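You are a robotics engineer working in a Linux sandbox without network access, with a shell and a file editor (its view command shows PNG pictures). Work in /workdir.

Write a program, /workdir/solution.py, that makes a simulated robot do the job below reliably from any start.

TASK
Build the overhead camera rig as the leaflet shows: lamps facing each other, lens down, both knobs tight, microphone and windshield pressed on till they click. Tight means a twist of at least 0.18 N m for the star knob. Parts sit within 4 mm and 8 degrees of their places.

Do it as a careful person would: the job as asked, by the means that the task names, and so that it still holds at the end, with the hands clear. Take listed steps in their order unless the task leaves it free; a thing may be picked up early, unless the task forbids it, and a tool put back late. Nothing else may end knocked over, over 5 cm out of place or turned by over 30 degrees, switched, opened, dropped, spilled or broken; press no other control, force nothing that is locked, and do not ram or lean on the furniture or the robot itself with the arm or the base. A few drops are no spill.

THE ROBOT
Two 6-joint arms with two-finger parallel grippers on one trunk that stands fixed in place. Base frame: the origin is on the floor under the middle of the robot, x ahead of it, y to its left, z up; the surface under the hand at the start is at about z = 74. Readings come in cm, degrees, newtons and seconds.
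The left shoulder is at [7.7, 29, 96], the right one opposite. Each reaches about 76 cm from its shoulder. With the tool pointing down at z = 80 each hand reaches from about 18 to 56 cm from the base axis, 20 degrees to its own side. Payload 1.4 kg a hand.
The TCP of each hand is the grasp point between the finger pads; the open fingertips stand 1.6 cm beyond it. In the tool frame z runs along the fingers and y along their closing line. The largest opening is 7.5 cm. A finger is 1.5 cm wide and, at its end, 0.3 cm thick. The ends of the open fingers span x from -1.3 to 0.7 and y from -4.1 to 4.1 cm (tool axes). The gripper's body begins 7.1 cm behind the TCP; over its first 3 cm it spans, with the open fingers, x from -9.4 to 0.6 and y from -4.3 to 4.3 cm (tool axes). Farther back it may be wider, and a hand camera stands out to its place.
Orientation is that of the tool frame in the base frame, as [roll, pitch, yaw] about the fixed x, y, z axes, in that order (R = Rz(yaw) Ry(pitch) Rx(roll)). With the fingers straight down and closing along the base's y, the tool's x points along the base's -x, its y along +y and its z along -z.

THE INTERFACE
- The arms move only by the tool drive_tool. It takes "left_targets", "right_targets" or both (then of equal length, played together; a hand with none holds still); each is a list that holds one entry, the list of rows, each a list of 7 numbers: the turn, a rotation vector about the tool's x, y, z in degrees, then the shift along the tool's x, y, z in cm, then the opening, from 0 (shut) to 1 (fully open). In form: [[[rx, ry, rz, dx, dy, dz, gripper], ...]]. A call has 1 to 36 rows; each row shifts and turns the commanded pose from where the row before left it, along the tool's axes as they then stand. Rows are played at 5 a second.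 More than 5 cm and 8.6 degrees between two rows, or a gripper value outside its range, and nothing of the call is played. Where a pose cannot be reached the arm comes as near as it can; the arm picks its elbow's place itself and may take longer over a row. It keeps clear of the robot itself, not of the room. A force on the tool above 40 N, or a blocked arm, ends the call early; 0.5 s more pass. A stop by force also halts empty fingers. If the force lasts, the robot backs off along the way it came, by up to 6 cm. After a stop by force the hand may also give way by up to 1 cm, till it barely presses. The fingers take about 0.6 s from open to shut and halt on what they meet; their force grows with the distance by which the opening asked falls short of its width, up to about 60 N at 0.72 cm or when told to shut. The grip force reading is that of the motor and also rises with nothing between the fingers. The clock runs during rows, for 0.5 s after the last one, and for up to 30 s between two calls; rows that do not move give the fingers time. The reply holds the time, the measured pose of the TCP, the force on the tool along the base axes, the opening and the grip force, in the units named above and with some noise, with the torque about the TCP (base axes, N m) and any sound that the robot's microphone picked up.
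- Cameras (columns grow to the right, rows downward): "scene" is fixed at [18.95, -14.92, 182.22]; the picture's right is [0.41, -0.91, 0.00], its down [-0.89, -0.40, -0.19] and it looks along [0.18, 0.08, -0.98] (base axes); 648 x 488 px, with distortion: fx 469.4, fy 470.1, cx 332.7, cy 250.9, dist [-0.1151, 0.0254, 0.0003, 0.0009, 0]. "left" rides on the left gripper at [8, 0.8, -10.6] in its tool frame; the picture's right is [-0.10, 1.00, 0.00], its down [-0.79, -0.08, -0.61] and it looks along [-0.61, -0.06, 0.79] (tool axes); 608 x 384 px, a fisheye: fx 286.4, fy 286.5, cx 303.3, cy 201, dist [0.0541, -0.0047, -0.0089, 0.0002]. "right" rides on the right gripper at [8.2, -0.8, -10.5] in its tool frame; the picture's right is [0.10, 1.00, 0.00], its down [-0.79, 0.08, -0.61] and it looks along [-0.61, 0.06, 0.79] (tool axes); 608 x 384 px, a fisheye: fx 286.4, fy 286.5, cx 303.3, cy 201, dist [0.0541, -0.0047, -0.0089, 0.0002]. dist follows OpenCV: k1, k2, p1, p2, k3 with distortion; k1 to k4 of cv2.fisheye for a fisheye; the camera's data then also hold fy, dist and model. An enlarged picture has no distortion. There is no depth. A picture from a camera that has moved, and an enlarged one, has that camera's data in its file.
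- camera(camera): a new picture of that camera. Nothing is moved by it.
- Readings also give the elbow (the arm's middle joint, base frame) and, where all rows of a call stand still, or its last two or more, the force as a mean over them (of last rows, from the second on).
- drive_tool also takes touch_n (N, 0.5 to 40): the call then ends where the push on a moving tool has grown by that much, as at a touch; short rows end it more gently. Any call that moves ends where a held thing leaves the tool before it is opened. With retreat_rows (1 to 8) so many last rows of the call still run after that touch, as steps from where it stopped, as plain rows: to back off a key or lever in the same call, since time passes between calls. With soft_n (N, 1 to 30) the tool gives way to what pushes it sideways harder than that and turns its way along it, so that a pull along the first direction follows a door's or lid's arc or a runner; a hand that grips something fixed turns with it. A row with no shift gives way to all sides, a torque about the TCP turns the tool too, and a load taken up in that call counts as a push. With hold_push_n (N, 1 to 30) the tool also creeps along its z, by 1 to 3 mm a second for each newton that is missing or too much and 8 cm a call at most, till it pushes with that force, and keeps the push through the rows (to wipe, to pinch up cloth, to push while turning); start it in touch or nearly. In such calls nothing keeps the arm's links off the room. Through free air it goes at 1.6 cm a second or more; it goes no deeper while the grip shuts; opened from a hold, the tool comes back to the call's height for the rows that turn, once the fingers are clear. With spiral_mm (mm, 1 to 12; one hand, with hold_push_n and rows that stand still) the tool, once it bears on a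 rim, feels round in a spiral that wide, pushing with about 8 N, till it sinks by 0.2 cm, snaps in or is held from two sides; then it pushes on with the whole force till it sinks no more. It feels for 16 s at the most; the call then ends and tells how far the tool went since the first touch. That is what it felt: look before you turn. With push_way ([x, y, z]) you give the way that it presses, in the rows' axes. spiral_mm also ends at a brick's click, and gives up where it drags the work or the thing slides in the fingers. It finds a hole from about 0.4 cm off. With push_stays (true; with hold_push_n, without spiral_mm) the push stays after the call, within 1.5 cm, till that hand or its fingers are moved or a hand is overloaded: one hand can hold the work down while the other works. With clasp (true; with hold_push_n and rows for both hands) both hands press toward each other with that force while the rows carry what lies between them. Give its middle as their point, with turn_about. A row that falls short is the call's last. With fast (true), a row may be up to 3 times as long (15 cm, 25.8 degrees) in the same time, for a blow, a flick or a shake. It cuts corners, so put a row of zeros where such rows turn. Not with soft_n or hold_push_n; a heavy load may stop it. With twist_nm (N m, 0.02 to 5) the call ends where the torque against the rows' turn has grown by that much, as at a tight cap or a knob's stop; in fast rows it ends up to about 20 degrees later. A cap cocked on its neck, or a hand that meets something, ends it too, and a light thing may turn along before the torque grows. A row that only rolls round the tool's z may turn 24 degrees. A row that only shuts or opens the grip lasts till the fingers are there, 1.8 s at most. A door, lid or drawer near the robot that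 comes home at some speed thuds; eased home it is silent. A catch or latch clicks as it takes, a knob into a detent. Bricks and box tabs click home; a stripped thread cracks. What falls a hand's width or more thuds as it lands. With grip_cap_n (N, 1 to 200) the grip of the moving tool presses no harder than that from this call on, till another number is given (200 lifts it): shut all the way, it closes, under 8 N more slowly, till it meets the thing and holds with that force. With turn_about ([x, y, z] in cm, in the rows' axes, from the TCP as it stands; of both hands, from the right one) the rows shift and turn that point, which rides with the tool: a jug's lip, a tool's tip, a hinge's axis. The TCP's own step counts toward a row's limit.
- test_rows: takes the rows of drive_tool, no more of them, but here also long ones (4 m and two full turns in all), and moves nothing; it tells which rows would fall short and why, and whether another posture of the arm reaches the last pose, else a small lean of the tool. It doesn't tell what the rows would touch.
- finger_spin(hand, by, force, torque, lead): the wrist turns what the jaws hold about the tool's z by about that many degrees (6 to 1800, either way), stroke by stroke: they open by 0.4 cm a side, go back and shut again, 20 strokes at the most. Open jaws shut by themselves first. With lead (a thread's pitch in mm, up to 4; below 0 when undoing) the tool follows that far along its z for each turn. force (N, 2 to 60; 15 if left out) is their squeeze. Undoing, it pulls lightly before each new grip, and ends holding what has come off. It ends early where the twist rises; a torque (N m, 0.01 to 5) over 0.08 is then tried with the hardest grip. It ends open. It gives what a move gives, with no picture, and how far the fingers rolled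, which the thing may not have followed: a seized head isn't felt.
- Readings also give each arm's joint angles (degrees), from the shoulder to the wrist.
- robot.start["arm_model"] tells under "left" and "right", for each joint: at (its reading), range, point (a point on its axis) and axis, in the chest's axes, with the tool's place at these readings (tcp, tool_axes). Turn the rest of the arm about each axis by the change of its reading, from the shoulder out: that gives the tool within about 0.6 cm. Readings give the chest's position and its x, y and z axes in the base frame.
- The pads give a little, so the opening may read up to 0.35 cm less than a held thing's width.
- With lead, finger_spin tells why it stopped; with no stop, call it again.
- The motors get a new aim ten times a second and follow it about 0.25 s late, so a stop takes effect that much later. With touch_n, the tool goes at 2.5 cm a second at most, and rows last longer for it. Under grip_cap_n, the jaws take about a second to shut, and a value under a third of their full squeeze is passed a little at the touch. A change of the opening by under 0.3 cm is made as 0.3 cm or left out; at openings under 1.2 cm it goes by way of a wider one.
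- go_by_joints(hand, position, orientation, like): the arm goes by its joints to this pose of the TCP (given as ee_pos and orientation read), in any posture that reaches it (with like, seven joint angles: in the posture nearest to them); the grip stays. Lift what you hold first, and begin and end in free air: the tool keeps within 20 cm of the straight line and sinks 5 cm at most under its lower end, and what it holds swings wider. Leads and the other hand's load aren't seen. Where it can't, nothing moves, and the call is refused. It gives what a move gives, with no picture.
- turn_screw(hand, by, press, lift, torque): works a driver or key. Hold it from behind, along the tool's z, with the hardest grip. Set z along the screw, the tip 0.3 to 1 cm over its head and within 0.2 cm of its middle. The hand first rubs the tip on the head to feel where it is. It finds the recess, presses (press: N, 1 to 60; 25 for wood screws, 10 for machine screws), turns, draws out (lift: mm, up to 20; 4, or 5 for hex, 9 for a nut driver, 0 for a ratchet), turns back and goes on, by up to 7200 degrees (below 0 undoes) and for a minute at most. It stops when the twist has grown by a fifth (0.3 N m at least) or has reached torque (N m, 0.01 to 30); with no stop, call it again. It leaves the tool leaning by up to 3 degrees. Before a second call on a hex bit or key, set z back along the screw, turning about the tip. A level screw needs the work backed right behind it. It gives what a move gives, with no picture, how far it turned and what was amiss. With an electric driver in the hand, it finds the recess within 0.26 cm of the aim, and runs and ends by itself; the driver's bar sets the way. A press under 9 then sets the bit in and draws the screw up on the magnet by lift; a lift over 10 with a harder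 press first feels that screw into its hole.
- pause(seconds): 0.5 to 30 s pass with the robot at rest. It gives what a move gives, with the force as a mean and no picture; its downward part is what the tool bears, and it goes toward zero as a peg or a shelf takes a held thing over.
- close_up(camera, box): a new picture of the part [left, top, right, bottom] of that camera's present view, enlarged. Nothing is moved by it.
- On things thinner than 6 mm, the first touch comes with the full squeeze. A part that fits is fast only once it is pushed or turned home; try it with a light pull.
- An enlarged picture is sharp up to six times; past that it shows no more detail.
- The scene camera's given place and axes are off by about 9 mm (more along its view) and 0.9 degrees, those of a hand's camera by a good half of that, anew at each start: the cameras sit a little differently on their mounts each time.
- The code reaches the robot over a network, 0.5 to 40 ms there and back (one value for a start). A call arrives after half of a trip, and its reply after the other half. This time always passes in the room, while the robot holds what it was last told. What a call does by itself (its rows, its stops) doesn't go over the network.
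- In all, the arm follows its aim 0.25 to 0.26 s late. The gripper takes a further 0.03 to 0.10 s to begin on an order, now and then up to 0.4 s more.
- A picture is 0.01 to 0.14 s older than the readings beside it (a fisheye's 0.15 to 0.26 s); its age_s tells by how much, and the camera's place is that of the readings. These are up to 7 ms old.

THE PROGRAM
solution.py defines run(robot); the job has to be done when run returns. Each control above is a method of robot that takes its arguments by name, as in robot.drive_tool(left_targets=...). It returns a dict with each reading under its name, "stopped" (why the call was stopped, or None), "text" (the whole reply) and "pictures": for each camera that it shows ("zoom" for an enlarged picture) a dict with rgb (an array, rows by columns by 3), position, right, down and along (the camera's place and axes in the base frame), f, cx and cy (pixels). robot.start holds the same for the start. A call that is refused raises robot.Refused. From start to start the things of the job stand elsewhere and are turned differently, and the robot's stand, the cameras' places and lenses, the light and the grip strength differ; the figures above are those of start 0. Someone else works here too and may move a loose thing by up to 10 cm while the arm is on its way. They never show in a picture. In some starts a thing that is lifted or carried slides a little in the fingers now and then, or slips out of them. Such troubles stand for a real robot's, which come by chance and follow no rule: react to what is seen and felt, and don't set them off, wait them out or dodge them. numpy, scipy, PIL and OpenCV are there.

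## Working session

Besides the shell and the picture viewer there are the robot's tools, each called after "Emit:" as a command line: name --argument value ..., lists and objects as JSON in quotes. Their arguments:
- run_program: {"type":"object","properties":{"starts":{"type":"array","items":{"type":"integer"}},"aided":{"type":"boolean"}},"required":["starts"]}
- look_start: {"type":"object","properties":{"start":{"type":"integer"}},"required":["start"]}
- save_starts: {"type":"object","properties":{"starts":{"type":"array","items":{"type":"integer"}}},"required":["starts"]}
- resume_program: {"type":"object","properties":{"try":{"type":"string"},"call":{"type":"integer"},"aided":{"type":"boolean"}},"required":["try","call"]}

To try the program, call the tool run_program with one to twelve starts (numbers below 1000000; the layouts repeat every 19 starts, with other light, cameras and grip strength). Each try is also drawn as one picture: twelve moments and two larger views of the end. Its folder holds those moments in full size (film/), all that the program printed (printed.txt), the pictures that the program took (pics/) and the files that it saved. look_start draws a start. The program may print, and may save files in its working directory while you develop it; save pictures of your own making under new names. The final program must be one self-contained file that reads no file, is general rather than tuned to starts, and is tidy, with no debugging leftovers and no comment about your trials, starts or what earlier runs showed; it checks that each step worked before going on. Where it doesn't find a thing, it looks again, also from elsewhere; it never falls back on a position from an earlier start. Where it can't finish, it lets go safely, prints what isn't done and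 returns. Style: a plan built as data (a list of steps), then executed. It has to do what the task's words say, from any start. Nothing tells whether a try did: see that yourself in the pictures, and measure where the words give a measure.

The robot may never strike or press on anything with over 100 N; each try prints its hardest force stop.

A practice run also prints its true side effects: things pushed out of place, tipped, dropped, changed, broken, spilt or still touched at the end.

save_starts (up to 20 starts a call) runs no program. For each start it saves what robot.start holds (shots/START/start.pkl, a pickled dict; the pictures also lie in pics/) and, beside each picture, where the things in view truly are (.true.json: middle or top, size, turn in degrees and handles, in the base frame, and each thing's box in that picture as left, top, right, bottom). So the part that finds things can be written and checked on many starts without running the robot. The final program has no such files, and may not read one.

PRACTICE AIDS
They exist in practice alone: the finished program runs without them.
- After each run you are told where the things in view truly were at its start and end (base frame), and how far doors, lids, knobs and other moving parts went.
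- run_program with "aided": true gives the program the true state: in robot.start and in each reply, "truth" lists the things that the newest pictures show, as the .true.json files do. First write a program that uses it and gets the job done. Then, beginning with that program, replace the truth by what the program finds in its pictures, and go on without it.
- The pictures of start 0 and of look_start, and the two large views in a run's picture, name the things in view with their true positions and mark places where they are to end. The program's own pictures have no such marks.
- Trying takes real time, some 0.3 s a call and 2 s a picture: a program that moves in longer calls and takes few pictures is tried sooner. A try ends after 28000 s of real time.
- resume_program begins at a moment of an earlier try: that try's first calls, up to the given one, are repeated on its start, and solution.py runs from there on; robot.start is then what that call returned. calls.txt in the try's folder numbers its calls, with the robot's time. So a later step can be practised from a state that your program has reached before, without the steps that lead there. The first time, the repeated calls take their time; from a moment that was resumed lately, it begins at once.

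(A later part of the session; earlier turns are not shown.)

```bash
cd /workdir && cat dev/src/d_lens.py dev/src/e_find.py
```

```text
# ------------------------------------------------------------------------------------ vision

class Lens:
    """The projection of a picture: fisheye, or pinhole for an enlarged one."""

    def __init__(self, picture):
        axes = np.array([picture['right'], picture['down'], picture['along']]).T
        self.given_pose = pose(picture['position'], Rotation.from_matrix(axes).as_matrix())
        self.focal = np.array([picture['f'], picture.get('fy', picture['f'])])
        self.centre = np.array([picture['cx'], picture['cy']])
        self.size = np.array(picture['rgb'].shape[1::-1])
        self.fisheye = np.r_[picture['dist'][::-1], 1] if picture.get('model') == 'fisheye' else None

    def project(self, points):
        if self.fisheye is None:
            return points[..., :2] / np.maximum(points[..., 2:], 1e-3) * self.focal + self.centre
        off_axis = np.minimum(np.arctan2(length(points[..., :2]), points[..., 2]), 1.5)[..., None]
        return unit(points[..., :2]) * off_axis * np.polyval(self.fisheye, off_axis ** 2) * self.focal + self.centre

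    def rays(self, pixels):
        flat = (pixels - self.centre) / self.focal
        if self.fisheye is None:
            return unit(np.concatenate([flat, np.ones_like(flat[..., :1])], -1))
        off_axis = radius = length(flat)[..., None]
        for _ in range(6):
            off_axis = radius / np.polyval(self.fisheye, off_axis ** 2)
        return np.concatenate([unit(flat) * np.sin(off_axis), np.cos(off_axis)], -1)

    def shows(self, pixels, border=0):
        return ((pixels >= border) & (pixels <= self.size - 1 - border)).all(-1)


MIX = np.array([[1 / 3, 1 / 3, 1 / 3], [1.5, -1.5, 0], [-.5, -.5, 1]], np.float32)
TINTS = np.array([colour or [np.nan] * 3 for colour in COLOURS.values()]) @ MIX.T


def sample(image, pixels):
    """The image's values at an array of pixel positions."""
    flat = np.asarray(pixels, np.float32).reshape(-1, 2)
    padded = np.resize(flat, (len(flat) // 512 + 1, 512, 2))
    values = cv2.remap(image, padded, None, cv2.INTER_LINEAR, borderMode=cv2.BORDER_REPLICATE)
    return values.reshape(-1, *image.shape[2:])[:len(flat)].reshape(pixels.shape[:-1] + image.shape[2:])


def cast(frames, origin, rays):
    """Distance, normal, material and index of the shaped frame that each ray meets first."""
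    distance, normal = np.full(len(rays), np.inf), np.zeros((len(rays), 3))
    material, index = np.zeros(len(rays), int), np.full(len(rays), -1)
    for i, frame in enumerate(frames):
        T = frame.world
        centre = apply(T, frame.shape.middle) - origin
        near = np.flatnonzero(centre @ centre - np.maximum(rays @ centre, 0) ** 2 < frame.shape.radius ** 2)
        if len(near):
            t, n, m = frame.shape.cast(apply(inv(T), origin), rays[near] @ T[:3, :3])
            first = t < distance[near]
            near = near[first]
            distance[near], normal[near], material[near], index[near] = t[first], n[first] @ T[:3, :3].T, m[first], i
    return distance, normal, material, index


def screened(eye, points, balls):
    """Whether any of the balls lies between the eye and each point."""
    rays, centres = points - eye, balls[:, :3] - eye[..., None, :]
    along = ((centres * rays[..., None, :]).sum(-1) / (rays ** 2).sum(-1)[..., None]).clip(0, 1)
    return (length(centres - along[..., None] * rays[..., None, :]) < balls[:, 3]).any(-1)


@dataclass
class Edges:
    """Points on the visible edges of one thing in one view."""
    view: object
    thing: Frame
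    points: np.ndarray      # in the thing's frame
    pixels: np.ndarray
    normals: np.ndarray
    contrast: np.ndarray    # the expected step in colour along each normal; zero where unknown
    scale: float            # pixels per cm

    def match(self, reach):
        """Finds each point's edge in the picture within `reach` cm, favouring a shift that all agree on."""
        R = int(np.clip(reach * self.scale, 3, 70))
        steps, along = np.arange(-R, R + 1), self.normals[:, ::-1] * [1, -1]
        lines = self.pixels[:, None] + np.arange(-R - 1, R + 2)[:, None] * self.normals[:, None]
        profile = sum(sample(self.view.features, lines + a * along[:, None]) for a in (-2, 0, 2)) / 3
        slope = (profile[:, 2:] - profile[:, :-2]) / (profile[..., :1].mean(1, keepdims=True) + 20)
        expected = length(self.contrast)[:, None]
        response = np.where(expected > 0, (slope * unit(self.contrast)[:, None]).sum(2), length(slope))
        strength = np.clip((response - .02) / (.06 + .1 * expected), 0, 1) * np.where(expected > 0, 1, .6)
        rows, centre, width = np.arange(len(lines)), 0, R
        if R > 6:
            width = max(R // 3, 3)
            shifts = grid(*[np.linspace(-.75 * R, .75 * R, 19)] * 2).reshape(-1, 2)
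            offsets = np.clip(np.round(shifts @ self.normals.T), -R, R).astype(int)
            blurred = ndimage.uniform_filter1d(ndimage.maximum_filter1d(strength, width), width)
            votes = blurred[rows, offsets + R].mean(1) * (1 - .15 * (length(shifts) / R) ** 2)
            centre = offsets[votes.argmax(), :, None]
        peak = response == ndimage.maximum_filter1d(response, 3)
        peak[:, [0, -1]] = False
        merit = peak * (strength + .3 * response) * np.exp(-((steps - centre) / width) ** 2)
        j = merit.argmax(1).clip(1, 2 * R - 1)
        before, top, after = response[rows, j - 1], response[rows, j], response[rows, j + 1]
        offset = steps[j] + np.clip(.5 * (before - after) / np.minimum(before - 2 * top + after, -1e-6), -.5, .5)
        self.found = self.pixels + offset[:, None] * self.normals
        self.weight = strength[rows, j] * peak[rows, j]
        self.noise, self.width = .45 + .012 * self.scale, width

    def misses(self):
        return ((self.found - self.view.pixels(apply(self.thing.world, self.points))) * self.normals).sum(1)

    def hits(self):
        return np.minimum(3 * self.weight, 1) * (np.abs(self.misses()) < 2.2 * self.noise)

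    def weakest(self):
        """The share of hits among the edges of the direction that is borne out least."""
        N, slight = self.normals, 6 * np.eye(2)
        return linalg.eigvalsh(N.T * self.hits() @ N + slight, N.T @ N + slight)[0]

    def jacobian(self, frames):
        points = apply(self.thing.world, self.points)
        moved = self.view.pixels(points + 1e-3 * np.eye(3)[:, None]) - self.view.pixels(points)
        gradient = (moved * self.normals).sum(2).T * 1e3
        J = np.zeros((len(points), len(frames), 6))
        for i, frame in enumerate(frames):
            sign = self.thing.rides_on(frame) - self.view.camera.rides_on(frame)
            if sign:
                T = frame.world
                local = gradient @ T[:3, :3]
                J[:, i] = sign * np.c_[local, np.radians(np.cross(apply(inv(T), points), local))]
        return J.reshape(len(points), -1)


class View:
    """One picture, with the frame of the camera that took it and the balls that fill the other arm."""

    def __init__(self, picture, arm, screen):
        self.screen = screen
        self.lens, self.rgb = Lens(picture), picture['rgb']
        self.features = cv2.GaussianBlur(np.float32(self.rgb), (0, 0), .8) @ MIX.T
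        self.arm, self.q, self.camera, self.hand = arm, arm.q, arm.camera, [arm.fingers, arm.palm]

    def freeze(self):
        """Leaves the view where it was taken, so that it stays true when the arm moves on."""
        camera = Frame(self.camera.world)
        self.hand = [Frame(inv(camera.T) @ part.world, camera, part.shape) for part in self.hand]
        self.camera = camera
        return self

    def pixels(self, points):
        return self.lens.project(apply(inv(self.camera.world), points))

    def edges(self, thing, others, spacing=5):
        shape, T, eye = thing.shape, thing.world, self.camera.world[:3, 3]
        scale = self.lens.focal[0] / length(apply(T, shape.middle) - eye)
        facing = ((apply(inv(T), eye) - shape.corners[shape.edges[:, 0]])[:, None] * shape.normals).sum(2) > 0
        ends = apply(T, shape.corners)[shape.edges[(facing[:, 0] != facing[:, 1]) | (shape.crease & facing.all(1))]]
        spans = length(unit(ends[:, 0] - eye) - unit(ends[:, 1] - eye)) * self.lens.focal[0]
        counts = (spans / max(spacing, scale / 6) + np.arange(len(ends)) * .618 % 1).astype(int)
        edge = np.repeat(np.arange(len(ends)), counts)
        share = (np.arange(len(edge)) - (np.cumsum(counts) - counts)[edge] + .5) / counts[edge]
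        tangents = (ends[:, 1] - ends[:, 0])[edge]
        points = ends[edge, 0] + tangents * share[:, None]
        inside = self.lens.shows(self.pixels(points), 4) & ~screened(eye, points, self.screen)
        points, tangents = points[inside], unit(tangents[inside])
        across = unit(np.cross(points - eye, tangents))
        frames = list(dict.fromkeys([thing, *others, *self.hand]))
        (d1, n1, m1, _), (d2, n2, m2, _) = [cast(frames, eye, unit(points + a * across - eye)) for a in (.004, -.004)]
        seen = (np.maximum(d1, d2) > length(points - eye) - .05) & (
            (m1 != m2) | ((n1 * n2).sum(1) < .85) | (np.abs(np.minimum(d1, 1e3) - np.minimum(d2, 1e3)) > .25))
        if seen.sum() < 4:
            return None
        points, tangents, across, a, b = points[seen], tangents[seen], across[seen], TINTS[m1[seen]], TINTS[m2[seen]]
        pixels = self.pixels(points)
        normals = unit(self.pixels(points + .01 * tangents) - pixels)[:, ::-1] * [1, -1]
        scales = ((self.pixels(points + .01 * across) - pixels) * normals).sum(1) / .01
        normals *= np.sign(scales)[:, None]
        contrast = np.nan_to_num((a - b) / ((a + b)[:, :1] / 2 + 20))
        contrast[length(contrast) < .3] = 0
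        return Edges(self, thing, apply(inv(T), points), pixels, normals, contrast, np.median(np.abs(scales)))


def spread(frame, shift, turning, axes=np.eye(4)):
    """A covariance of a frame's pose in its own axes, from standard deviations along the given axes."""
    R = np.kron(np.eye(2), frame.world[:3, :3].T @ axes[:3, :3])
    return R @ np.diag(np.r_[np.broadcast_to(shift, 3), np.broadcast_to(turning, 3)] ** 2.0) @ R.T


def on_table(frame, shift=1.0, yaw=12.0):
    return spread(frame, (shift, shift, .02), (.2, .2, yaw))


def in_slot(frame):
    return spread(frame, (.15, .15, .05), (2, 2, 3))


def in_hand(frame):
    """The pads fix a part along their closing line; it can slide and swivel between them."""
    return spread(frame, (.4, .08, .4), (2, 8, 2), frame.parent.world)


def in_seat(frame):
    return spread(frame, .3, 4)


def in_place(frame):
    """The rig has some play, and the more so the higher up."""
    sway = .03 + .006 * (frame.world[2, 3] - TABLE)
    return spread(frame, (sway, sway, .03), .5)


@dataclass
class Fit:
    support: dict       # per thing: the share of its edges that the pictures bear out
    clearest: dict      # the same in the one picture that shows it best
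    poorest: dict       # and in the one that bears it out least
    information: dict   # per frame: what the pictures alone tell about it

    def covariance(self, frame):
        return np.linalg.inv(self.information[frame] + 1e-3 * np.eye(6))


def fit(views, things, others, priors, reaches=(.5, .2, .08, .05)):
    """Moves the frames in `priors` (frame: covariance) till the things' edges lie on those in the pictures."""
    frames = list(priors)
    starts = [frame.T for frame in frames]
    prior = linalg.block_diag(*[np.linalg.inv(priors[frame]) for frame in frames])
    for reach in reaches:
        found = [e for view in views for thing in things if (e := view.edges(thing, [*things, *others]))]
        for edges in found:
            edges.match(reach)
        for relax in (.5, .3, .2, .12):
            H, b = np.zeros_like(prior), np.zeros(len(prior))
            for edges in found:
                misses, J = edges.misses(), edges.jacobian(frames)
                tolerance = max(relax * edges.width, 1.5 * edges.noise)
                if relax == .5:
                    tolerance += np.median(np.abs(misses))
                weight = edges.weight / (1 + (misses / tolerance) ** 2) ** 2 / edges.noise ** 2
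                weight *= min(1, 50 / len(misses))
                H, b = H + J.T @ (J * weight[:, None]), b + J.T @ (misses * weight)
            drift = np.concatenate([delta(start, frame.T) for start, frame in zip(starts, frames)])
            for frame, step in zip(frames, np.linalg.solve(H + prior, b - prior @ drift).reshape(-1, 6)):
                frame.T = frame.T @ motion(step)
    support, clearest, poorest = {}, {}, {}
    for thing in things:
        own = [edges for edges in found if edges.thing is thing]
        hits, counts = np.array([(0, 0)] + [(edges.hits().sum(), len(edges.points)) for edges in own]).T
        support[thing], clearest[thing] = hits.sum() / (counts.sum() + 5), (hits / (counts + 15)).max()
        poorest[thing] = min([clearest[thing]] + [edges.weakest() for edges in own])
    information = {frame: H[6 * i:6 * i + 6, 6 * i:6 * i + 6] for i, frame in enumerate(frames)}
    return Fit(support, clearest, poorest, information)


# ---------------------------------------------------------------------------- finding things

# Ranges of log brightness, log red/green and log blue/green, each relative to the table's.
CLASSES = {
    'table': ((-.75, .5), (-.055, .055), (-.055, .055)), 'black': ((-4, -.58), (-.1, .45), (-.2, .35)),
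    'pale': ((-.6, 2), (.06, .33), (-.1, .25)), 'pink': ((-.4, 1), (.42, .8), (-.12, .15)),
    'red': ((-2, 0), (.75, 3), (-.4, .4)), 'yellow': ((-1, 1), (.2, .6), (-3, -.6)),
    'wood': ((-1.3, .4), (.25, .85), (-.9, -.13)), 'blue': ((-2, 1), (-2, .35), (.26, 3)),
    'plate': ((-1, -.15), (.15, .27), (.08, .19)), 'orange': ((-1.3, 1), (.3, 1.3), (-3.5, -.13))}
CELL = .5
FLOOR_PLAN = np.arange(15, 85, CELL), np.arange(-72, 66, CELL)


def hidden(view, arms):
    """A mask of the pixels in which the robot may be in the way."""
    pixels = grid(*[np.arange(0, n, 4) + 1.5 for n in view.lens.size[::-1]])[..., ::-1]
    camera, own = view.camera.world, view.lens.rays(pixels.reshape(-1, 2))
    rays = own @ camera[:3, :3].T
    mask = (cast(view.hand, camera[:3, 3], rays)[3] >= 0) | (own[:, 2] < .52)
    for arm in arms:
        if arm is not view.arm:
            centres, radii = arm.bulk()[:, :3] - camera[:3, 3], arm.bulk()[:, 3]
            mask |= ((centres ** 2).sum(1) - np.maximum(rays @ centres.T, 0) ** 2 < radii ** 2).any(1)
    mask = ndimage.binary_dilation(mask.reshape(pixels.shape[:2]))
    return cv2.resize(mask.astype(np.float32), tuple(view.lens.size.tolist()))


def classify(view, arms):
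    """An image with one channel for each colour class and a last one that tells where the room is seen."""
    seen = hidden(view, arms) < .1
    rgb = cv2.GaussianBlur(np.float32(view.rgb), (0, 0), .7) + 8
    features = np.log(np.dstack([rgb.mean(2), rgb[..., 0] / rgb[..., 1], rgb[..., 2] / rgb[..., 1]]))
    spots = view.pixels(grid(np.arange(28, 62), np.arange(-50, 50), [TABLE]).reshape(-1, 3))
    spots = spots[view.lens.shows(spots) & (sample(seen.astype(np.float32), spots) > .5)]
    tints = sample(features, spots)
    like = length(tints[::10, None, 1:] - tints[:, 1:]) < .05
    features -= np.median(tints[like[like.sum(1).argmax()]], axis=0)
    masks = [cv2.inRange(features, *np.transpose(ranges)) > 0 for ranges in CLASSES.values()]
    return (np.dstack([*masks, seen]) & seen[..., None]).astype(np.uint8) * 255


def spot_rig(view):
    """Where a wide view alone puts the rig, going by its pink mat; None if it is not seen well."""
    count, labels, stats, _ = cv2.connectedComponentsWithStats(view.classes[..., list(CLASSES).index('pink')].copy())
    if count < 2:
        return None
    pixels = np.argwhere(labels == 1 + stats[1:, cv2.CC_STAT_AREA].argmax())[:, ::-1]
    eye, rays = view.camera.world[:3, 3], view.lens.rays(pixels) @ view.camera.world[:3, :3].T
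    points = eye + rays * (TABLE + MAT - eye[2]) / np.minimum(rays[:, 2:], -.1)
    middle, (width, depth), yaw = cv2.minAreaRect(points[:, :2].astype(np.float32))
    yaw = (yaw + 90 * (width > depth) + 90) % 180 - 90
    best, support = None, .55
    for nudge in (0, 6, -6):
        rig = Thing(BASE, at(*middle, TABLE) @ rz(yaw + nudge) @ at(.57))
        result = fit([view], [rig], [], {rig: spread(rig, 3, 5)}, (2.5, 1.6, 1, .6, .4, .25, .15))
        if result.support[rig] > support:
            best, support = rig.T, result.support[rig]
    return best


class Evidence:
    """For each cell of the space above the table: the share of the wide views that show each colour class there.

    The rig's base counts as a raised part of the table. Once it is known where `foreign` things stand, no part is
    sought there, and whatever else covers the table may be one, though it mirrors other colours."""

    def __init__(self, views, rig, foreign):
        self.views = views
        self.cells = grid(*FLOOR_PLAN, TABLE + CELL * np.arange(18)).astype(np.float32)
        self.on_rig = rig.shape.distance(apply(inv(rig.world), self.cells[:, :, 1])) < 0
        self.cells[self.on_rig] += MAT * UP
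        self.taken = np.zeros(self.cells.shape[:3], bool)
        votes = np.zeros((*self.taken.shape, len(CLASSES) + 1), np.float32)
        for view, (cells, tally) in product(views, zip(self.cells, votes)):
            pixels = view.pixels(cells)
            weight = view.lens.shows(pixels) / length(cells - view.camera.world[:3, 3]) ** 2
            tally += sample(view.classes, pixels) * np.float32(weight)[..., None]
        self.share = dict(zip(CLASSES, np.moveaxis(votes[..., :-1] / (votes[..., -1:] + .005), -1, 0)))
        plate = self.on_rig[..., None] * self.share['plate']
        self.share['table'] += self.on_rig[..., None] * self.share['pink'] + plate
        self.share.update({name: (self.share[name] - plate).clip(0) for name in ('black', 'pale')})
        bare = np.argwhere(ndimage.binary_opening(self.share['table'][..., 0] > .5, np.ones((7, 7))))
        outline = cv2.convexHull(bare[:, ::-1].astype(np.int32))
        top = cv2.fillConvexPoly(np.zeros(self.taken.shape[:2], np.uint8), outline, 1)
        self.top = (ndimage.binary_erosion(top, iterations=2) & ~foreign)[..., None]
        self.covered = (1 - self.share['table']).clip(0) ** 2 * foreign.any()

    def take(self, thing):
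        """Marks the cells that a known thing accounts for."""
        near = length(self.cells - thing.middle) < thing.shape.radius + 1
        self.taken[near] |= thing.shape.distance(apply(inv(thing.world), self.cells[near])) < .6

    def best_views(self, point, count=7):
        """The nearest of the views that show a point."""
        def shown(view):
            pixel = view.pixels(point[None])
            return view.lens.shows(pixel, 8)[0] and sample(view.classes, pixel)[0, -1] > 127
        return sorted(filter(shown, self.views), key=lambda view: length(view.camera.world[:3, 3] - point))[:count]

    def guesses(self, kind, count=16):
        """Places where the cells within a thing would have its colours and those around it the table's.

        Gives a score and the likely poses for each of the best places."""
        pad, (nx, ny) = int(kind.shape.radius / CELL) + 5, self.cells.shape[:2]
        free = ~self.taken & self.top
        free[self.on_rig, :2] = free[self.on_rig, 2:3]
        inner = sum(self.share[name] for name in kind.colours).clip(0, 1)
        inner *= np.sqrt((2.5 * ndimage.maximum_filter(self.share[kind.colours[0]], 3)).clip(0, 1))
        inner = np.maximum(inner, .8 * self.covered) * free
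        outer = np.maximum(np.maximum.accumulate((2 * self.share['table']).clip(0, 1), axis=2), .7 * ~free)
        inner, outer = [np.pad(np.moveaxis(a, 2, 0), [(0, 0), (pad, pad), (pad, pad)]) for a in (inner, outer)]

        def mean(layers, points):
            cells = np.round(points / CELL).astype(int) + [pad, pad, 0]
            return sum(layers[k, i:i + nx, j:j + ny] for i, j, k in cells) / len(cells)

        scores, yaws, random = [], [], np.random.default_rng(0)
        for rest in kind.rests:
            corners = apply(rest, kind.shape.bounds)
            low, high = corners.min(0) - [1.5, 1.5, 0], np.minimum(corners.max(0) + 1.5, [99, 99, 8.5])
            points = random.uniform(low, high, (6000, 3))
            distance = kind.shape.outside(apply(inv(rest), points))
            within, around = points[distance < -.1][:90], points[(distance > .8) & (distance < 1.5)][:60]
            turns = np.arange(0, kind.period(rest), min(20, 45 / kind.shape.radius))
            stack = [mean(inner, apply(rz(a), within)) * mean(outer, apply(rz(a), around)) for a in turns]
            scores.append(np.max(stack, 0).ravel())
            yaws.append(turns[np.argmax(stack, 0)].ravel())
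        scores, spots = np.array(scores) * self.top.ravel(), self.cells[:, :, 0].reshape(-1, 3)
        for _ in range(count):
            near = length(spots - spots[scores.max(0).argmax()]) < 3
            best = (scores * near).argmax(1)
            yield scores.max(), [pose(spots[i]) @ rz(yaw[i] + flip) @ rest
                                 for i, score, yaw, rest in zip(best, scores, yaws, kind.rests)
                                 if score[i] > .8 * scores.max()
                                 for flip in (0, 180) if not flip or kind.folds % 2 or abs(rest[2, 2]) < .99]
            scores[:, near] = 0

    def clutter(self):
        """The height of whatever else stands in each column of cells, and where the table is bare."""
        clear = self.share['table'] > .15
        bare = clear[..., 0] | ndimage.binary_dilation(self.taken.any(2), iterations=4)
        bare = ~ndimage.binary_opening(~bare, np.ones((2, 2)))
        on_table = np.maximum.accumulate(ndimage.binary_opening(bare, np.ones((5, 5))), axis=0)
        things = on_table & ~bare
        height = np.where(clear.any(2), CELL * clear.argmax(2), 14.0) * things
        labels = ndimage.label(height > 9)[0]
        leaflet = (labels > 0) & (np.bincount(labels.ravel())[labels] > 150 / CELL ** 2)
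        height[leaflet] = np.minimum(1.5 + 2.1 * CELL * np.cumsum(leaflet, axis=0), 35)[leaflet]
        height[:, ~on_table.any(0)] = 99
        return height, bare & on_table


def best_fit(views, things, others, priors, reaches, poses, enough=1.0):
    """Fits with the first thing starting from each of several poses, and keeps the best outcome.

    It ends once every picture bears the thing out `enough`. Gives the fit, and the poses that did nearly as well."""
    thing, starts, trials = things[0], {frame: frame.T for frame in priors}, []
    for thing.T in poses:
        for frame, T in starts.items():
            frame.T = T
        result = fit(views, things, others, {**priors, thing: thing.stance(thing)}, reaches)
        ends = {frame: frame.T for frame in (thing, *priors)}
        trials.append((result.support[thing] + .02 * (not trials), result, ends))
        if result.poorest[thing] > enough:
            break
    note('      trials', np.array([trial[0] for trial in trials[:14]]), level=3 + (len(trials) < 2))  #dbg
    trials.sort(key=lambda trial: -trial[0])
    support, result, ends = trials[0]
    for frame, T in ends.items():
        frame.T = T
    return result, [ends[thing] for other, _, ends in trials[1:] if other > .7 * support]
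```

```bash
cd /workdir && cat dev/src/h_eyes.py dev/src/j_plan.py
```

```text
# Joint angles, alike for both arms: where an arm waits and watches, and from where it surveys the table.
PARK = np.array([-5, -10, 94, 76, 84, -35.0])
ASIDE = np.array([-25, 7, 82, 76, 70, -50.0])
SURVEY = np.array([ASIDE, (-24, -24, 114, 77, 88, 10), (-8, -24, 114, 75, 70, 18), (14, -27, 115, 76, 90, 3),
                   (17, -19, 111, 57, 84, -6), (38, 5, 83, 78, 90, 10), (42, 28, 55, 78, 100, 45),
                   (8, 25, 62, 76, 85, -25), PARK])


class Surveyor(Driver):
    """Finds out where things are, and where the arms truly are."""

    def __init__(self, robot):
        super().__init__(robot)
        self.rig, self.surveys, self.stale, self.last_goal = None, 0, False, np.eye(4)
        self.letdowns = []      # where a close look did not show the kind of thing that was expected
        self.foreign = np.False_    # where on the floor plan there are things that are no parts of the rig

    def all_of(self, kind):
        return [thing for thing in self.scene.things if thing.kind is kind]

    def sight_fingers(self, arm):
        """Measures how the camera sits on the hand."""
        tips = apply(arm.tool.T, box((-3, 1), 9, (-2, 1.6)))
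        for points, reaches in ((None, (1.6, 1, .6, .3, .1)), (tips, (.2, .1, .05))):
            prior = {arm.camera: spread(arm.camera, (.4, .3, .7), .4, arm.camera.world)}
            result = fit([self.look(arm, points)], [arm.fingers], [], prior, reaches)
        if result.support[arm.fingers] < .5:
            arm.camera.T = arm.given_mount
            return
        arm.mount_sighting = arm.camera.T, result.covariance(arm.camera) + np.diag([.03] * 3 + [.1] * 3) ** 2

    def sight_rig(self, wide):
        """Where the rig is seen from a wide view and a close one; and the camera's pose on it, with its covariance."""
        T = spot_rig(wide)
        if T is None:
            return None
        rig, close = Thing(BASE, T), self.look(wide.arm, apply(T, BASE.shape.bounds)).freeze()
        result = fit([close], [rig], [], {close.camera: spread(close.camera, 2, 3)}, (.3, .15, .08, .05))
        relative = inv(T) @ close.camera.T
        return (T, relative, result.covariance(close.camera)) if result.support[rig] > .45 else None

    def survey(self):
        """Looks the table over from many sides, calibrates the arms, and finds whatever is not yet known.

        Each further survey looks from other places."""
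        views, sightings = [], []
        places = SURVEY + min(self.surveys, 1) * np.random.default_rng(self.surveys).uniform(-8, 8, SURVEY.shape)
        self.surveys += 1
        arms = [arm for arm in self.arms if arm.held is None or arm.held.shape.radius < 6]
        for arm in arms:
            self.travel(arm, PARK)
        for arm in arms:
            for q in places:
                room = min(arm.slack(q), self.scene.clearance(arm, q, arm.gap, load=arm.held))
                if self.surveys > 1 and room < MARGIN:
                    continue
                self.travel(arm, q)
                if arm.mount_sighting is None:
                    self.sight_fingers(arm)
                view = self.look(arm).freeze()
                view.classes = classify(view, self.arms)
                views.append(view)
                if self.rig is None and (sighting := self.sight_rig(view)):
                    sightings.append((view, *sighting))
            self.travel(arm, PARK)
        if self.rig is None:
            self.calibrate(sightings)
        for view in views:
            view.camera.T = view.arm.camera_pose(view.q, view.arm.errors)
        keep('survey', views)  #dbg
        self.take_stock(Evidence(views, self.rig, self.foreign))
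        self.stale = False

    def calibrate(self, sightings):
        """Places the rig, and fits the arms to it."""
        if len(sightings) < 4:
            raise Mishap('the base of the rig is not found')
        x, y, yaw = np.median([(*T[:2, 3], np.arctan2(T[1, 0], T[0, 0])) for _, T, _, _ in sightings], 0)
        self.rig = Thing(BASE, at(x, y, TABLE) @ rz(np.degrees(yaw)))
        self.scene.things.append(self.rig)
        for _ in range(3):
            self.rig.T = at(*-np.mean([arm.errors[:2] for arm in self.arms], 0)) @ self.rig.T
            for arm in self.arms:
                arm.sightings = [(view.q, self.rig.T @ relative, covariance)
                                 for view, _, relative, covariance in sightings if view.arm is arm]
                arm.learn()
        for arm in self.arms:  #dbg
            note(arm.name, len(arm.sightings), arm.errors, np.abs([delta(arm.camera_pose(q, arm.errors), T) for q, T, _ in arm.sightings]).max(0))  #dbg
        note('rig', self.rig.T[:2, 3], np.degrees(self.rig.T[1, 0]))  #dbg

    def take_stock(self, evidence):
        """Forgets the loose things that are not where they were, and searches for all that are missing."""
        self.follow_rig(evidence)
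        for thing in [thing for thing in self.scene.things if thing.stance in (on_table, in_slot)]:
            was = thing.T
            if self.match(evidence, thing, [was]) < .35:
                self.lose(thing)
            elif length(delta(was, thing.T)[:3]) < .5:
                thing.T = was
        for thing in self.scene.things:
            evidence.take(thing)
        for i, kind in enumerate(INVENTORY):
            if len(self.all_of(kind)) <= INVENTORY[:i].count(kind) and (thing := self.search(evidence, kind)):
                self.scene.things.append(thing)
                evidence.take(thing)
        height, bare = evidence.clutter()
        self.scene.furnish(height, bare)
        if len(self.scene.things) > len(INVENTORY):
            self.foreign = ndimage.binary_dilation(height > 0, iterations=2)

    def follow_rig(self, evidence):
        """Finds the rig anew if it has been moved."""
        found = Thing(BASE, self.rig.T, None, on_table)
        views = evidence.best_views(found.middle)
        parts = [thing for thing in self.scene.things if thing is not self.rig]
        poses = chain([found.T], (T for view in views if (T := spot_rig(view)) is not None))
        result, _ = best_fit(views, [found], parts, {}, (1.2, .7, .4, .2, .1), poses, enough=.5)
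        shift = delta(self.rig.T, found.T) * [1, 1, 0, 0, 0, 1]
        note('   rig', result.support[found], result.poorest[found], shift)  #dbg
        if result.support[found] > .5 and length(shift * [1, 1, 0, 0, 0, .3]) > .7:
            self.rig.T = self.rig.T @ motion(shift)

    def match(self, evidence, thing, poses):
        """Fits a thing to the survey's views from the best of some poses, and tells how well they bear it out."""
        views = evidence.best_views(thing.middle)
        result, rivals = best_fit(views, [thing], self.scene.things, {}, (1.2, .7, .4, .2, .1), poses)
        thing.rivals = (rivals or thing.rivals)[:4]
        return result.support[thing]

    def candidates(self, evidence, kind):
        """Things of a kind where there may be one, each with a score and its likely poses."""
        for block in self.all_of(BLOCK_OF.get(kind)):
            filled = [thing.T[0, 3] for thing in self.scene.things if thing.parent is block]
            yield from [(1, Thing(kind, slot, block, in_slot), [slot])
                        for slot in SLOTS if all(abs(x - slot[0, 3]) > 1 for x in filled)]
        yield from ((score, Thing(kind, poses[0], None, on_table), poses)
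                    for score, poses in evidence.guesses(kind) if score > .35)

    def search(self, evidence, kind):
        """The best match for a kind of thing among all that is not yet accounted for, or None."""
        best, merit = None, 0
        for score, thing, poses in self.candidates(evidence, kind):
            if .8 * score < merit:
                break
            support = self.match(evidence, thing, poses)
            if thing.parent is None and .25 < support < .66 and (support + .15) * score > merit:
                support = self.match(evidence, thing, thing.variants())
            note(f'   {kind.name} {thing.world[:2, 3].round(1)} score {score:.2f} support {support:.2f}', level=3)  #dbg
            score *= .6 ** sum(other is kind and length(spot - thing.middle) < 3 for other, spot in self.letdowns)
            if support > .3 and score * support > merit:
                best, merit = thing, score * support
        note(kind.name, best and best.world[:2, 3], round(merit, 2), level=2)  #dbg
        return best

    def bodies(self):
        return self.scene.things + [part for arm in self.arms for part in (arm.fingers, arm.palm)]

    def reach(self, arm, T):
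        """Brings the tool to the true pose T, once the other arm has made room."""
        other, self.last_goal = self.scene.other(arm), T
        arm.correct(arm.bent_pose())
        for rest in (PARK, ASIDE):
            self.travel(other, rest)
            if apart(arm.balls(arm.solve(T), arm.gap, arm.held), other.bulk()) > 6:
                break
        try:
            self.travel(arm, arm.solve(T))
        except Mishap:
            self.scene.shunned.append(T)
            raise

    def watch(self, arm, points, elsewhere=False):
        """Brings the arm to where its camera has a good view of the points, if there is such a place."""
        q = plan_lookout(self.scene, arm, points, elsewhere)
        if q is not None:
            with suppress(Mishap):
                self.travel(arm, q)

    def locate(self, view):
        """Corrects a hand's pose by what a wide view shows of the rig, and refines the arm's calibration."""
        arm, view = view.arm, copy(view).freeze()
        prior = {view.camera: 6 * arm.uncertainty(np.eye(4))}
        result = fit([view], [self.rig], self.bodies(), prior, (1.4, .8, .4, .2, .1))
        note('   locate', arm.name, result.support[self.rig], delta(arm.tool.T, view.camera.T @ inv(arm.camera.T)), level=2)  #dbg
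        if result.support[self.rig] > .55:
            arm.sightings.append((arm.q, view.camera.T, result.covariance(view.camera)))
            arm.learn()
            arm.correct(view.camera.T @ inv(arm.camera.T))
        arm.located = True

    def shown_to(self, arm, regions):
        """Those of the regions that lie in the open before the arm's camera."""
        eye, screen = arm.camera.world[:3, 3], self.scene.other(arm).screen()
        return [points for points in regions if arm.lens.shows(arm.pixels(points.mean(0)), 20)
                and length(points.mean(0) - eye) < 50 and not screened(eye, points, screen).all()]

    def measure(self, things, regions, reaches, poses, enough=1.0):
        """Fits things, and the hands' poses, to views of some regions. Gives None if the first thing is not seen."""
        thing, things, views = things[0], list(dict.fromkeys([*things, self.rig])), []
        for arm in self.arms:
            if arm.held is thing or self.shown_to(arm, regions):
                views.append(self.look(arm))
                if not arm.located:
                    self.locate(views[-1])
                views += [self.look(arm, points) for points in self.shown_to(arm, regions)]
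        if not views:
            return None
        priors = {view.arm.tool: view.arm.uncertainty(inv(view.arm.camera.T)) for view in views}
        priors.update({other: other.stance(other) for other in things[1:] if other.stance})
        before = {frame: frame.T for frame in (thing, *priors)}
        result, _ = best_fit(views, things, self.bodies(), priors, reaches, poses, enough)
        note('   measure', thing.kind.name, np.array([result.clearest[t] for t in things]), result.poorest[thing], 'moved', delta(before[thing], thing.T), *[f'{a.name} {delta(before[a.tool], a.tool.T)}' for a in self.arms if a.tool in before], level=2)  #dbg
        snap(thing.kind.name, views, things, self.bodies())  #dbg
        if result.clearest[thing] < .5:
            for frame, T in before.items():
                frame.T = T
            return None
        for arm in self.arms:
            arm.correct(arm.tool.T)
            if arm.held is thing: note('      lash', arm.name, arm.q, arm.lead, 100 * (joints_for(arm.side, inv(arm.footing(arm.errors)) @ arm.tool.T) - joints_for(arm.side, inv(arm.footing(arm.errors)) @ arm.bent_pose())), arm.strain, level=3)  #dbg
        return result

    def lose(self, thing):
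        """Forgets a thing, and all that stands on it, so that it is searched for anew."""
        self.scene.things = [other for other in self.scene.things if not other.rides_on(thing)]
        self.stale = True
        thing.attach(None)
        for arm in self.arms:
            if arm.held is thing:
                arm.held = None

    def doubt(self, thing):
        """Forgets a thing that is not as it seemed, so that other places are favoured in the next search."""
        self.letdowns.append((thing.kind, thing.middle))
        self.lose(thing.parent if thing.stance is in_slot else thing)

    def sees(self, arm, thing):
        """Whether a thing lies before the arm's camera, with little of it hidden by other things."""
        eye, points = arm.camera.world[:3, 3], apply(thing.world, thing.shape.corners)
        others = [other for other in self.scene.things if not thing.rides_on(other)]
        clear = cast(others, eye, unit(points - eye))[0] > length(points - eye) - .5
        return clear.mean() > .6 and bool(self.shown_to(arm, [thing.region]))

    def confirm(self, arm, thing, again=False):
        """Looks closely whether a loose thing is still where it was, and refines its pose.

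        If the arm's view is blocked, the other one looks. If neither can, only a thing just seen is taken on trust."""
        if not self.sees(arm, thing):
            self.watch(self.scene.other(arm), thing.region)
        things, reaches = [thing] + [thing.parent] * (thing.parent is not None), (1, .5, .25, .12, .06)
        result = self.measure(things, [thing.region], reaches, [thing.T, *thing.rivals])
        if not result and again and not any(self.sees(each, thing) for each in self.arms):
            return
        if thing.parent is None and not (result and result.clearest[thing] > .62):
            result = self.measure(things, [thing.region], (1.6, *reaches), thing.variants())
        if result and len(thing.both_ways()) > 1:
            result = self.measure(things, [thing.region], reaches, thing.both_ways())
        if not result:
            self.doubt(thing)
            raise Mishap(f'the {thing.kind.name} is no longer where it was')
        thing.rivals = []


# ---------------------------------------------------------------------------------- the plan

@dataclass(eq=False)
class Step:
    name: str
    kind: Kind
    on: tuple           # the part that takes it, or the two that it spans
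    place: np.ndarray   # its pose there
    guides: tuple = ()  # further parts that it is lined up with


PLAN = [
    Step('microphone', MICROPHONE, ('base',), at(6.75, -7, 1.65)),
    Step('windshield', WINDSHIELD, ('microphone',), at(z=3.8)),
    Step('right lamp', LAMP, ('base',), at(-5.5, -12, 1.65)),
    Step('left lamp', LAMP, ('base',), at(-5.5, 12, 1.65) @ rz(180)),
    Step('blue filter', BLUE_FILTER, ('right lamp',), at(0, .82, 4.1)),
    Step('orange filter', ORANGE_FILTER, ('left lamp',), at(0, .82, 4.1)),
    Step('right post', POST, ('base',), at(1.94, -13, 1.65)),
    Step('left post', POST, ('base',), at(1.94, 13, 1.65)),
    Step('cross bar', BAR, ('right post', 'left post'), at(z=15)),
    Step('right knob', KNOB, ('right post',), at(z=16), ('cross bar',)),
    Step('left knob', KNOB, ('left post',), at(z=16), ('cross bar',)),
    Step('cradle', CRADLE, ('cross bar',), at()),
    Step('camera', CAMERA, ('cradle',), at(z=.4)),
]


ATTEMPTS = 8


class Builder(Fitter):
    """Carries out the plan."""

    def __init__(self, robot):
        super().__init__(robot)
        self.begun, self.built = {}, {}

    def undone(self, steps):
        return [step for step in steps if step.name not in self.built]

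    def part_for(self, step):
        """The loose part that the step has begun on, else the rightmost of its kind: that side comes first."""
        loose = [thing for thing in self.all_of(step.kind) if thing not in self.built.values()]
        if self.begun.get(step) in loose:
            return self.begun[step]
        return min(loose, key=lambda thing: (thing in self.begun.values(), thing.world[1, 3]), default=None)

    def seat_for(self, step):
        places = [Frame(step.place, self.built.get(name, self.rig)) for name in step.on]
        return Span(*places) if len(places) == 2 else places[0]

    def nearest_seat(self, step, T):
        """The step's seat, turned whichever way suits a part at the pose T."""
        place = self.seat_for(step)
        return Frame(inv(place.world) @ nearest_pose(seat_poses(step.kind, place.world), T), place)

    def carrier_for(self, step):
        return self.built.get(step.on[0], self.rig) if len(step.on) == 1 else self.rig

    def guides_for(self, step):
        return [self.built.get(name, self.rig) for name in step.on + step.guides]

    @contextmanager
    def foresee(self, step):
        """Makes the scene, for a while, what it will be when a step is due."""
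        things, built = self.scene.things, self.built
        self.built = dict(built)
        for earlier in self.undone(PLAN[:PLAN.index(step)]):
            part = self.part_for(earlier)
            self.built[earlier.name] = Thing(earlier.kind, self.seat_for(earlier).world)
            self.scene.things = [thing for thing in self.scene.things if thing is not part] + [self.built[earlier.name]]
        try:
            yield
        finally:
            self.scene.things, self.built = things, built

    def shut_in(self, step):
        """The later steps, each with its part, whose parts would be hard to get at once this step is done."""
        def pick_cost(thing, when):
            with self.foresee(when):
                costs = (min(rate_picks(self.scene, arm, thing, askew).cost.min() for arm in self.arms)
                         for askew in range(3))
                return next(filter(np.isfinite, costs), np.inf)

        following = self.undone(PLAN[PLAN.index(step) + 1:])
        for later in following:
            with self.foresee(later):
                thing = self.part_for(later)
            if thing and pick_cost(thing, later) > (now := pick_cost(thing, step) + 4) < pick_cost(thing, following[0]):
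                yield later, thing

    def take(self, thing, step, direct=True):
        """Picks up a step's part. Gives the arm if it can seat the part; else it is set down in a better place."""
        near = self.arms[int(thing.middle[1] < 0)]
        self.travel(self.scene.other(near), PARK)
        self.watch(near, thing.region)
        self.confirm(near, thing)
        with self.foresee(step):
            seat = self.seat_for(step).world
        leg = plan_carry(self.scene, thing, seat, lambda: self.foresee(step), direct)
        if leg.arm is None:
            if direct:
                self.doubt(thing)
            raise Mishap(f'the {step.name} is out of reach')
        note('   leg', leg.arm.name, leg.cost, 'width', leg.width, 'lean', angle_between(leg.pick[:3, 2], -UP), angle_between(leg.hold[:3, 2], -UP), 'hold', leg.hold[:3, 3], 'via', None if leg.stopover is None else leg.stopover[:3, 3])  #dbg
        height = LIFT + {in_seat: thing.kind.depth, in_slot: 1}.get(thing.stance, 0)
        self.grasp(thing, leg)
        self.begun[step] = thing
        if thing.entered:
            return leg.arm
        self.lift(leg.arm, height)
        if leg.stopover is None:
            return leg.arm
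        self.set_down(leg.arm, leg.stopover)
        return None

    def look_in_seat(self, step, thing):
        """Looks whether a part that was lost over its seat has fallen in."""
        seat = self.nearest_seat(step, thing.world)
        if length((thing.world - seat.world)[:2, 3]) < 3:
            thing.T, thing.stance = seat.world, in_seat
            thing.attach(self.carrier_for(step))
            self.scene.things.append(thing)
            self.inspect(thing, seat, self.guides_for(step))

    def review(self, step):
        """Whether the part of a finished step is still in its seat. If it isn't, the step is to be done again."""
        thing = self.built.pop(step.name)
        thing.stance = in_seat
        if step.kind.clicks or self.inspect(thing, self.nearest_seat(step, thing.world), self.guides_for(step)):
            thing.stance, self.built[step.name] = in_place, thing
        return step.name in self.built

    def fetch(self, step):
        """Gets the step's part into a hand that can seat it."""
        if step in self.begun and self.begun[step] not in self.scene.things:
            self.look_in_seat(step, self.begun[step])
        for _ in range(4):
            if self.stale or self.part_for(step) is None:
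                self.survey()
            thing = self.part_for(step)
            if thing is None:
                raise Mishap(f'the {step.name} is not found')
            if arm := next((arm for arm in self.arms if arm.held is thing), None) or self.take(thing, step):
                return arm
        raise Mishap(f'no hold is found for the {step.name}')

    def install(self, step):
        """Puts a step's part in its seat. After a fresh start, it first makes sure of the parts that are to take it."""
        if self.stale and not any(arm.held for arm in self.arms):
            if not all(self.review(earlier) for earlier in PLAN if earlier.name in step.on):
                return
        arm, kind = self.fetch(step), step.kind
        thing, place, guides = arm.held, self.seat_for(step).world, self.guides_for(step)
        if not thing.entered:
            chosen = self.best_pose(arm, seat_poses(kind, place), seat_ways(kind, place), short=kind.depth / 2)
            self.reach(arm, raised(kind.depth + 2.5)(chosen) @ inv(thing.T))
        seat = self.nearest_seat(step, thing.world)
        self.watch_seat(arm, seat)
        self.sight_seat(arm, seat, guides, anew=True)
        checkpoint(self, arm, seat, guides)  #dbg
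        if not thing.entered:
            self.enter(arm, seat, guides)
        if kind is KNOB:
            self.screw(arm, seat, self.carrier_for(step))
        else:
            clicked = self.push_home(arm, seat, guides)
            self.let_go(arm, self.carrier_for(step), in_seat)
            if not (clicked or self.inspect(thing, seat, guides)):
                raise Mishap(f'the {step.name} does not sit right')
        thing.stance, self.built[step.name] = in_place, thing

    def recover(self, afresh, urgent):
        """Gets the hands into free air after a mishap. To begin afresh, it also empties them and has all looked over.

        A part that can't stand by itself is left to fall over only if that is urgent."""
        self.stale |= afresh
        for arm in self.arms:
            self.relax(arm)
            if arm.held and arm.opening == 0:
                self.shut(arm, arm.held.kind.squeeze)
            if arm.held and arm.gap < .1:
                self.lose(arm.held)
            if arm.held and (arm.held.entered or arm.opening > 0):
                self.let_go(arm, self.rig, in_seat)
            if not arm.held and arm.opening == 0:
                self.open_to(arm, arm.gap + 2)
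            if self.scene.clearance(arm, arm.q, arm.gap, load=arm.held) < .5:
                self.slide(arm, raised(2)(arm.tool.T) if arm.held else backed(2.5)(arm.tool.T))
            self.make_room(arm)
            if arm.held and afresh:
                self.put_aside(arm, anyhow=urgent or arm.held.kind not in BLOCK_OF)

    def persist(self, name, action, *arguments, attempts=ATTEMPTS):
        """Tries an action till it works, and tells whether it did."""
        self.scene.shunned = []
        for attempt in range(attempts):
            try:
                action(*arguments)
                return True
            except (Mishap, self.robot.Refused) as mishap:
                print(f'{name}: {mishap}')
                note('MISHAP', mishap); checkpoint(self)  #dbg
            self.scene.shunned += [self.last_goal] * (attempt > 0)
            with suppress(Mishap, self.robot.Refused):
                self.recover(afresh=attempt % 2 == 1 or attempt == attempts - 1, urgent=attempt > 2)
        return False

    def build(self):
        if not self.rig and not self.persist('survey', self.survey):
            return
        for _ in range(len(PLAN) + 4):
            step = next(iter(self.undone(PLAN)), None)
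            if step is None:
                return
            note('==', step.name); checkpoint(self)  #dbg
            for later, thing in self.shut_in(step):
                note('   shut in', later.name)  #dbg
                self.persist(later.name, self.take, thing, later, False, attempts=1)
            if not self.persist(step.name, self.install, step):
                return

    def finish(self):
        """Leaves the hands empty and clear of everything."""
        for arm in self.arms:
            with suppress(Mishap, self.robot.Refused):
                if arm.held:
                    self.put_aside(arm, anyhow=True)
            with suppress(Mishap, self.robot.Refused):
                if arm.held:
                    self.let_go(arm, None, on_table)
                self.travel(arm, PARK)
```

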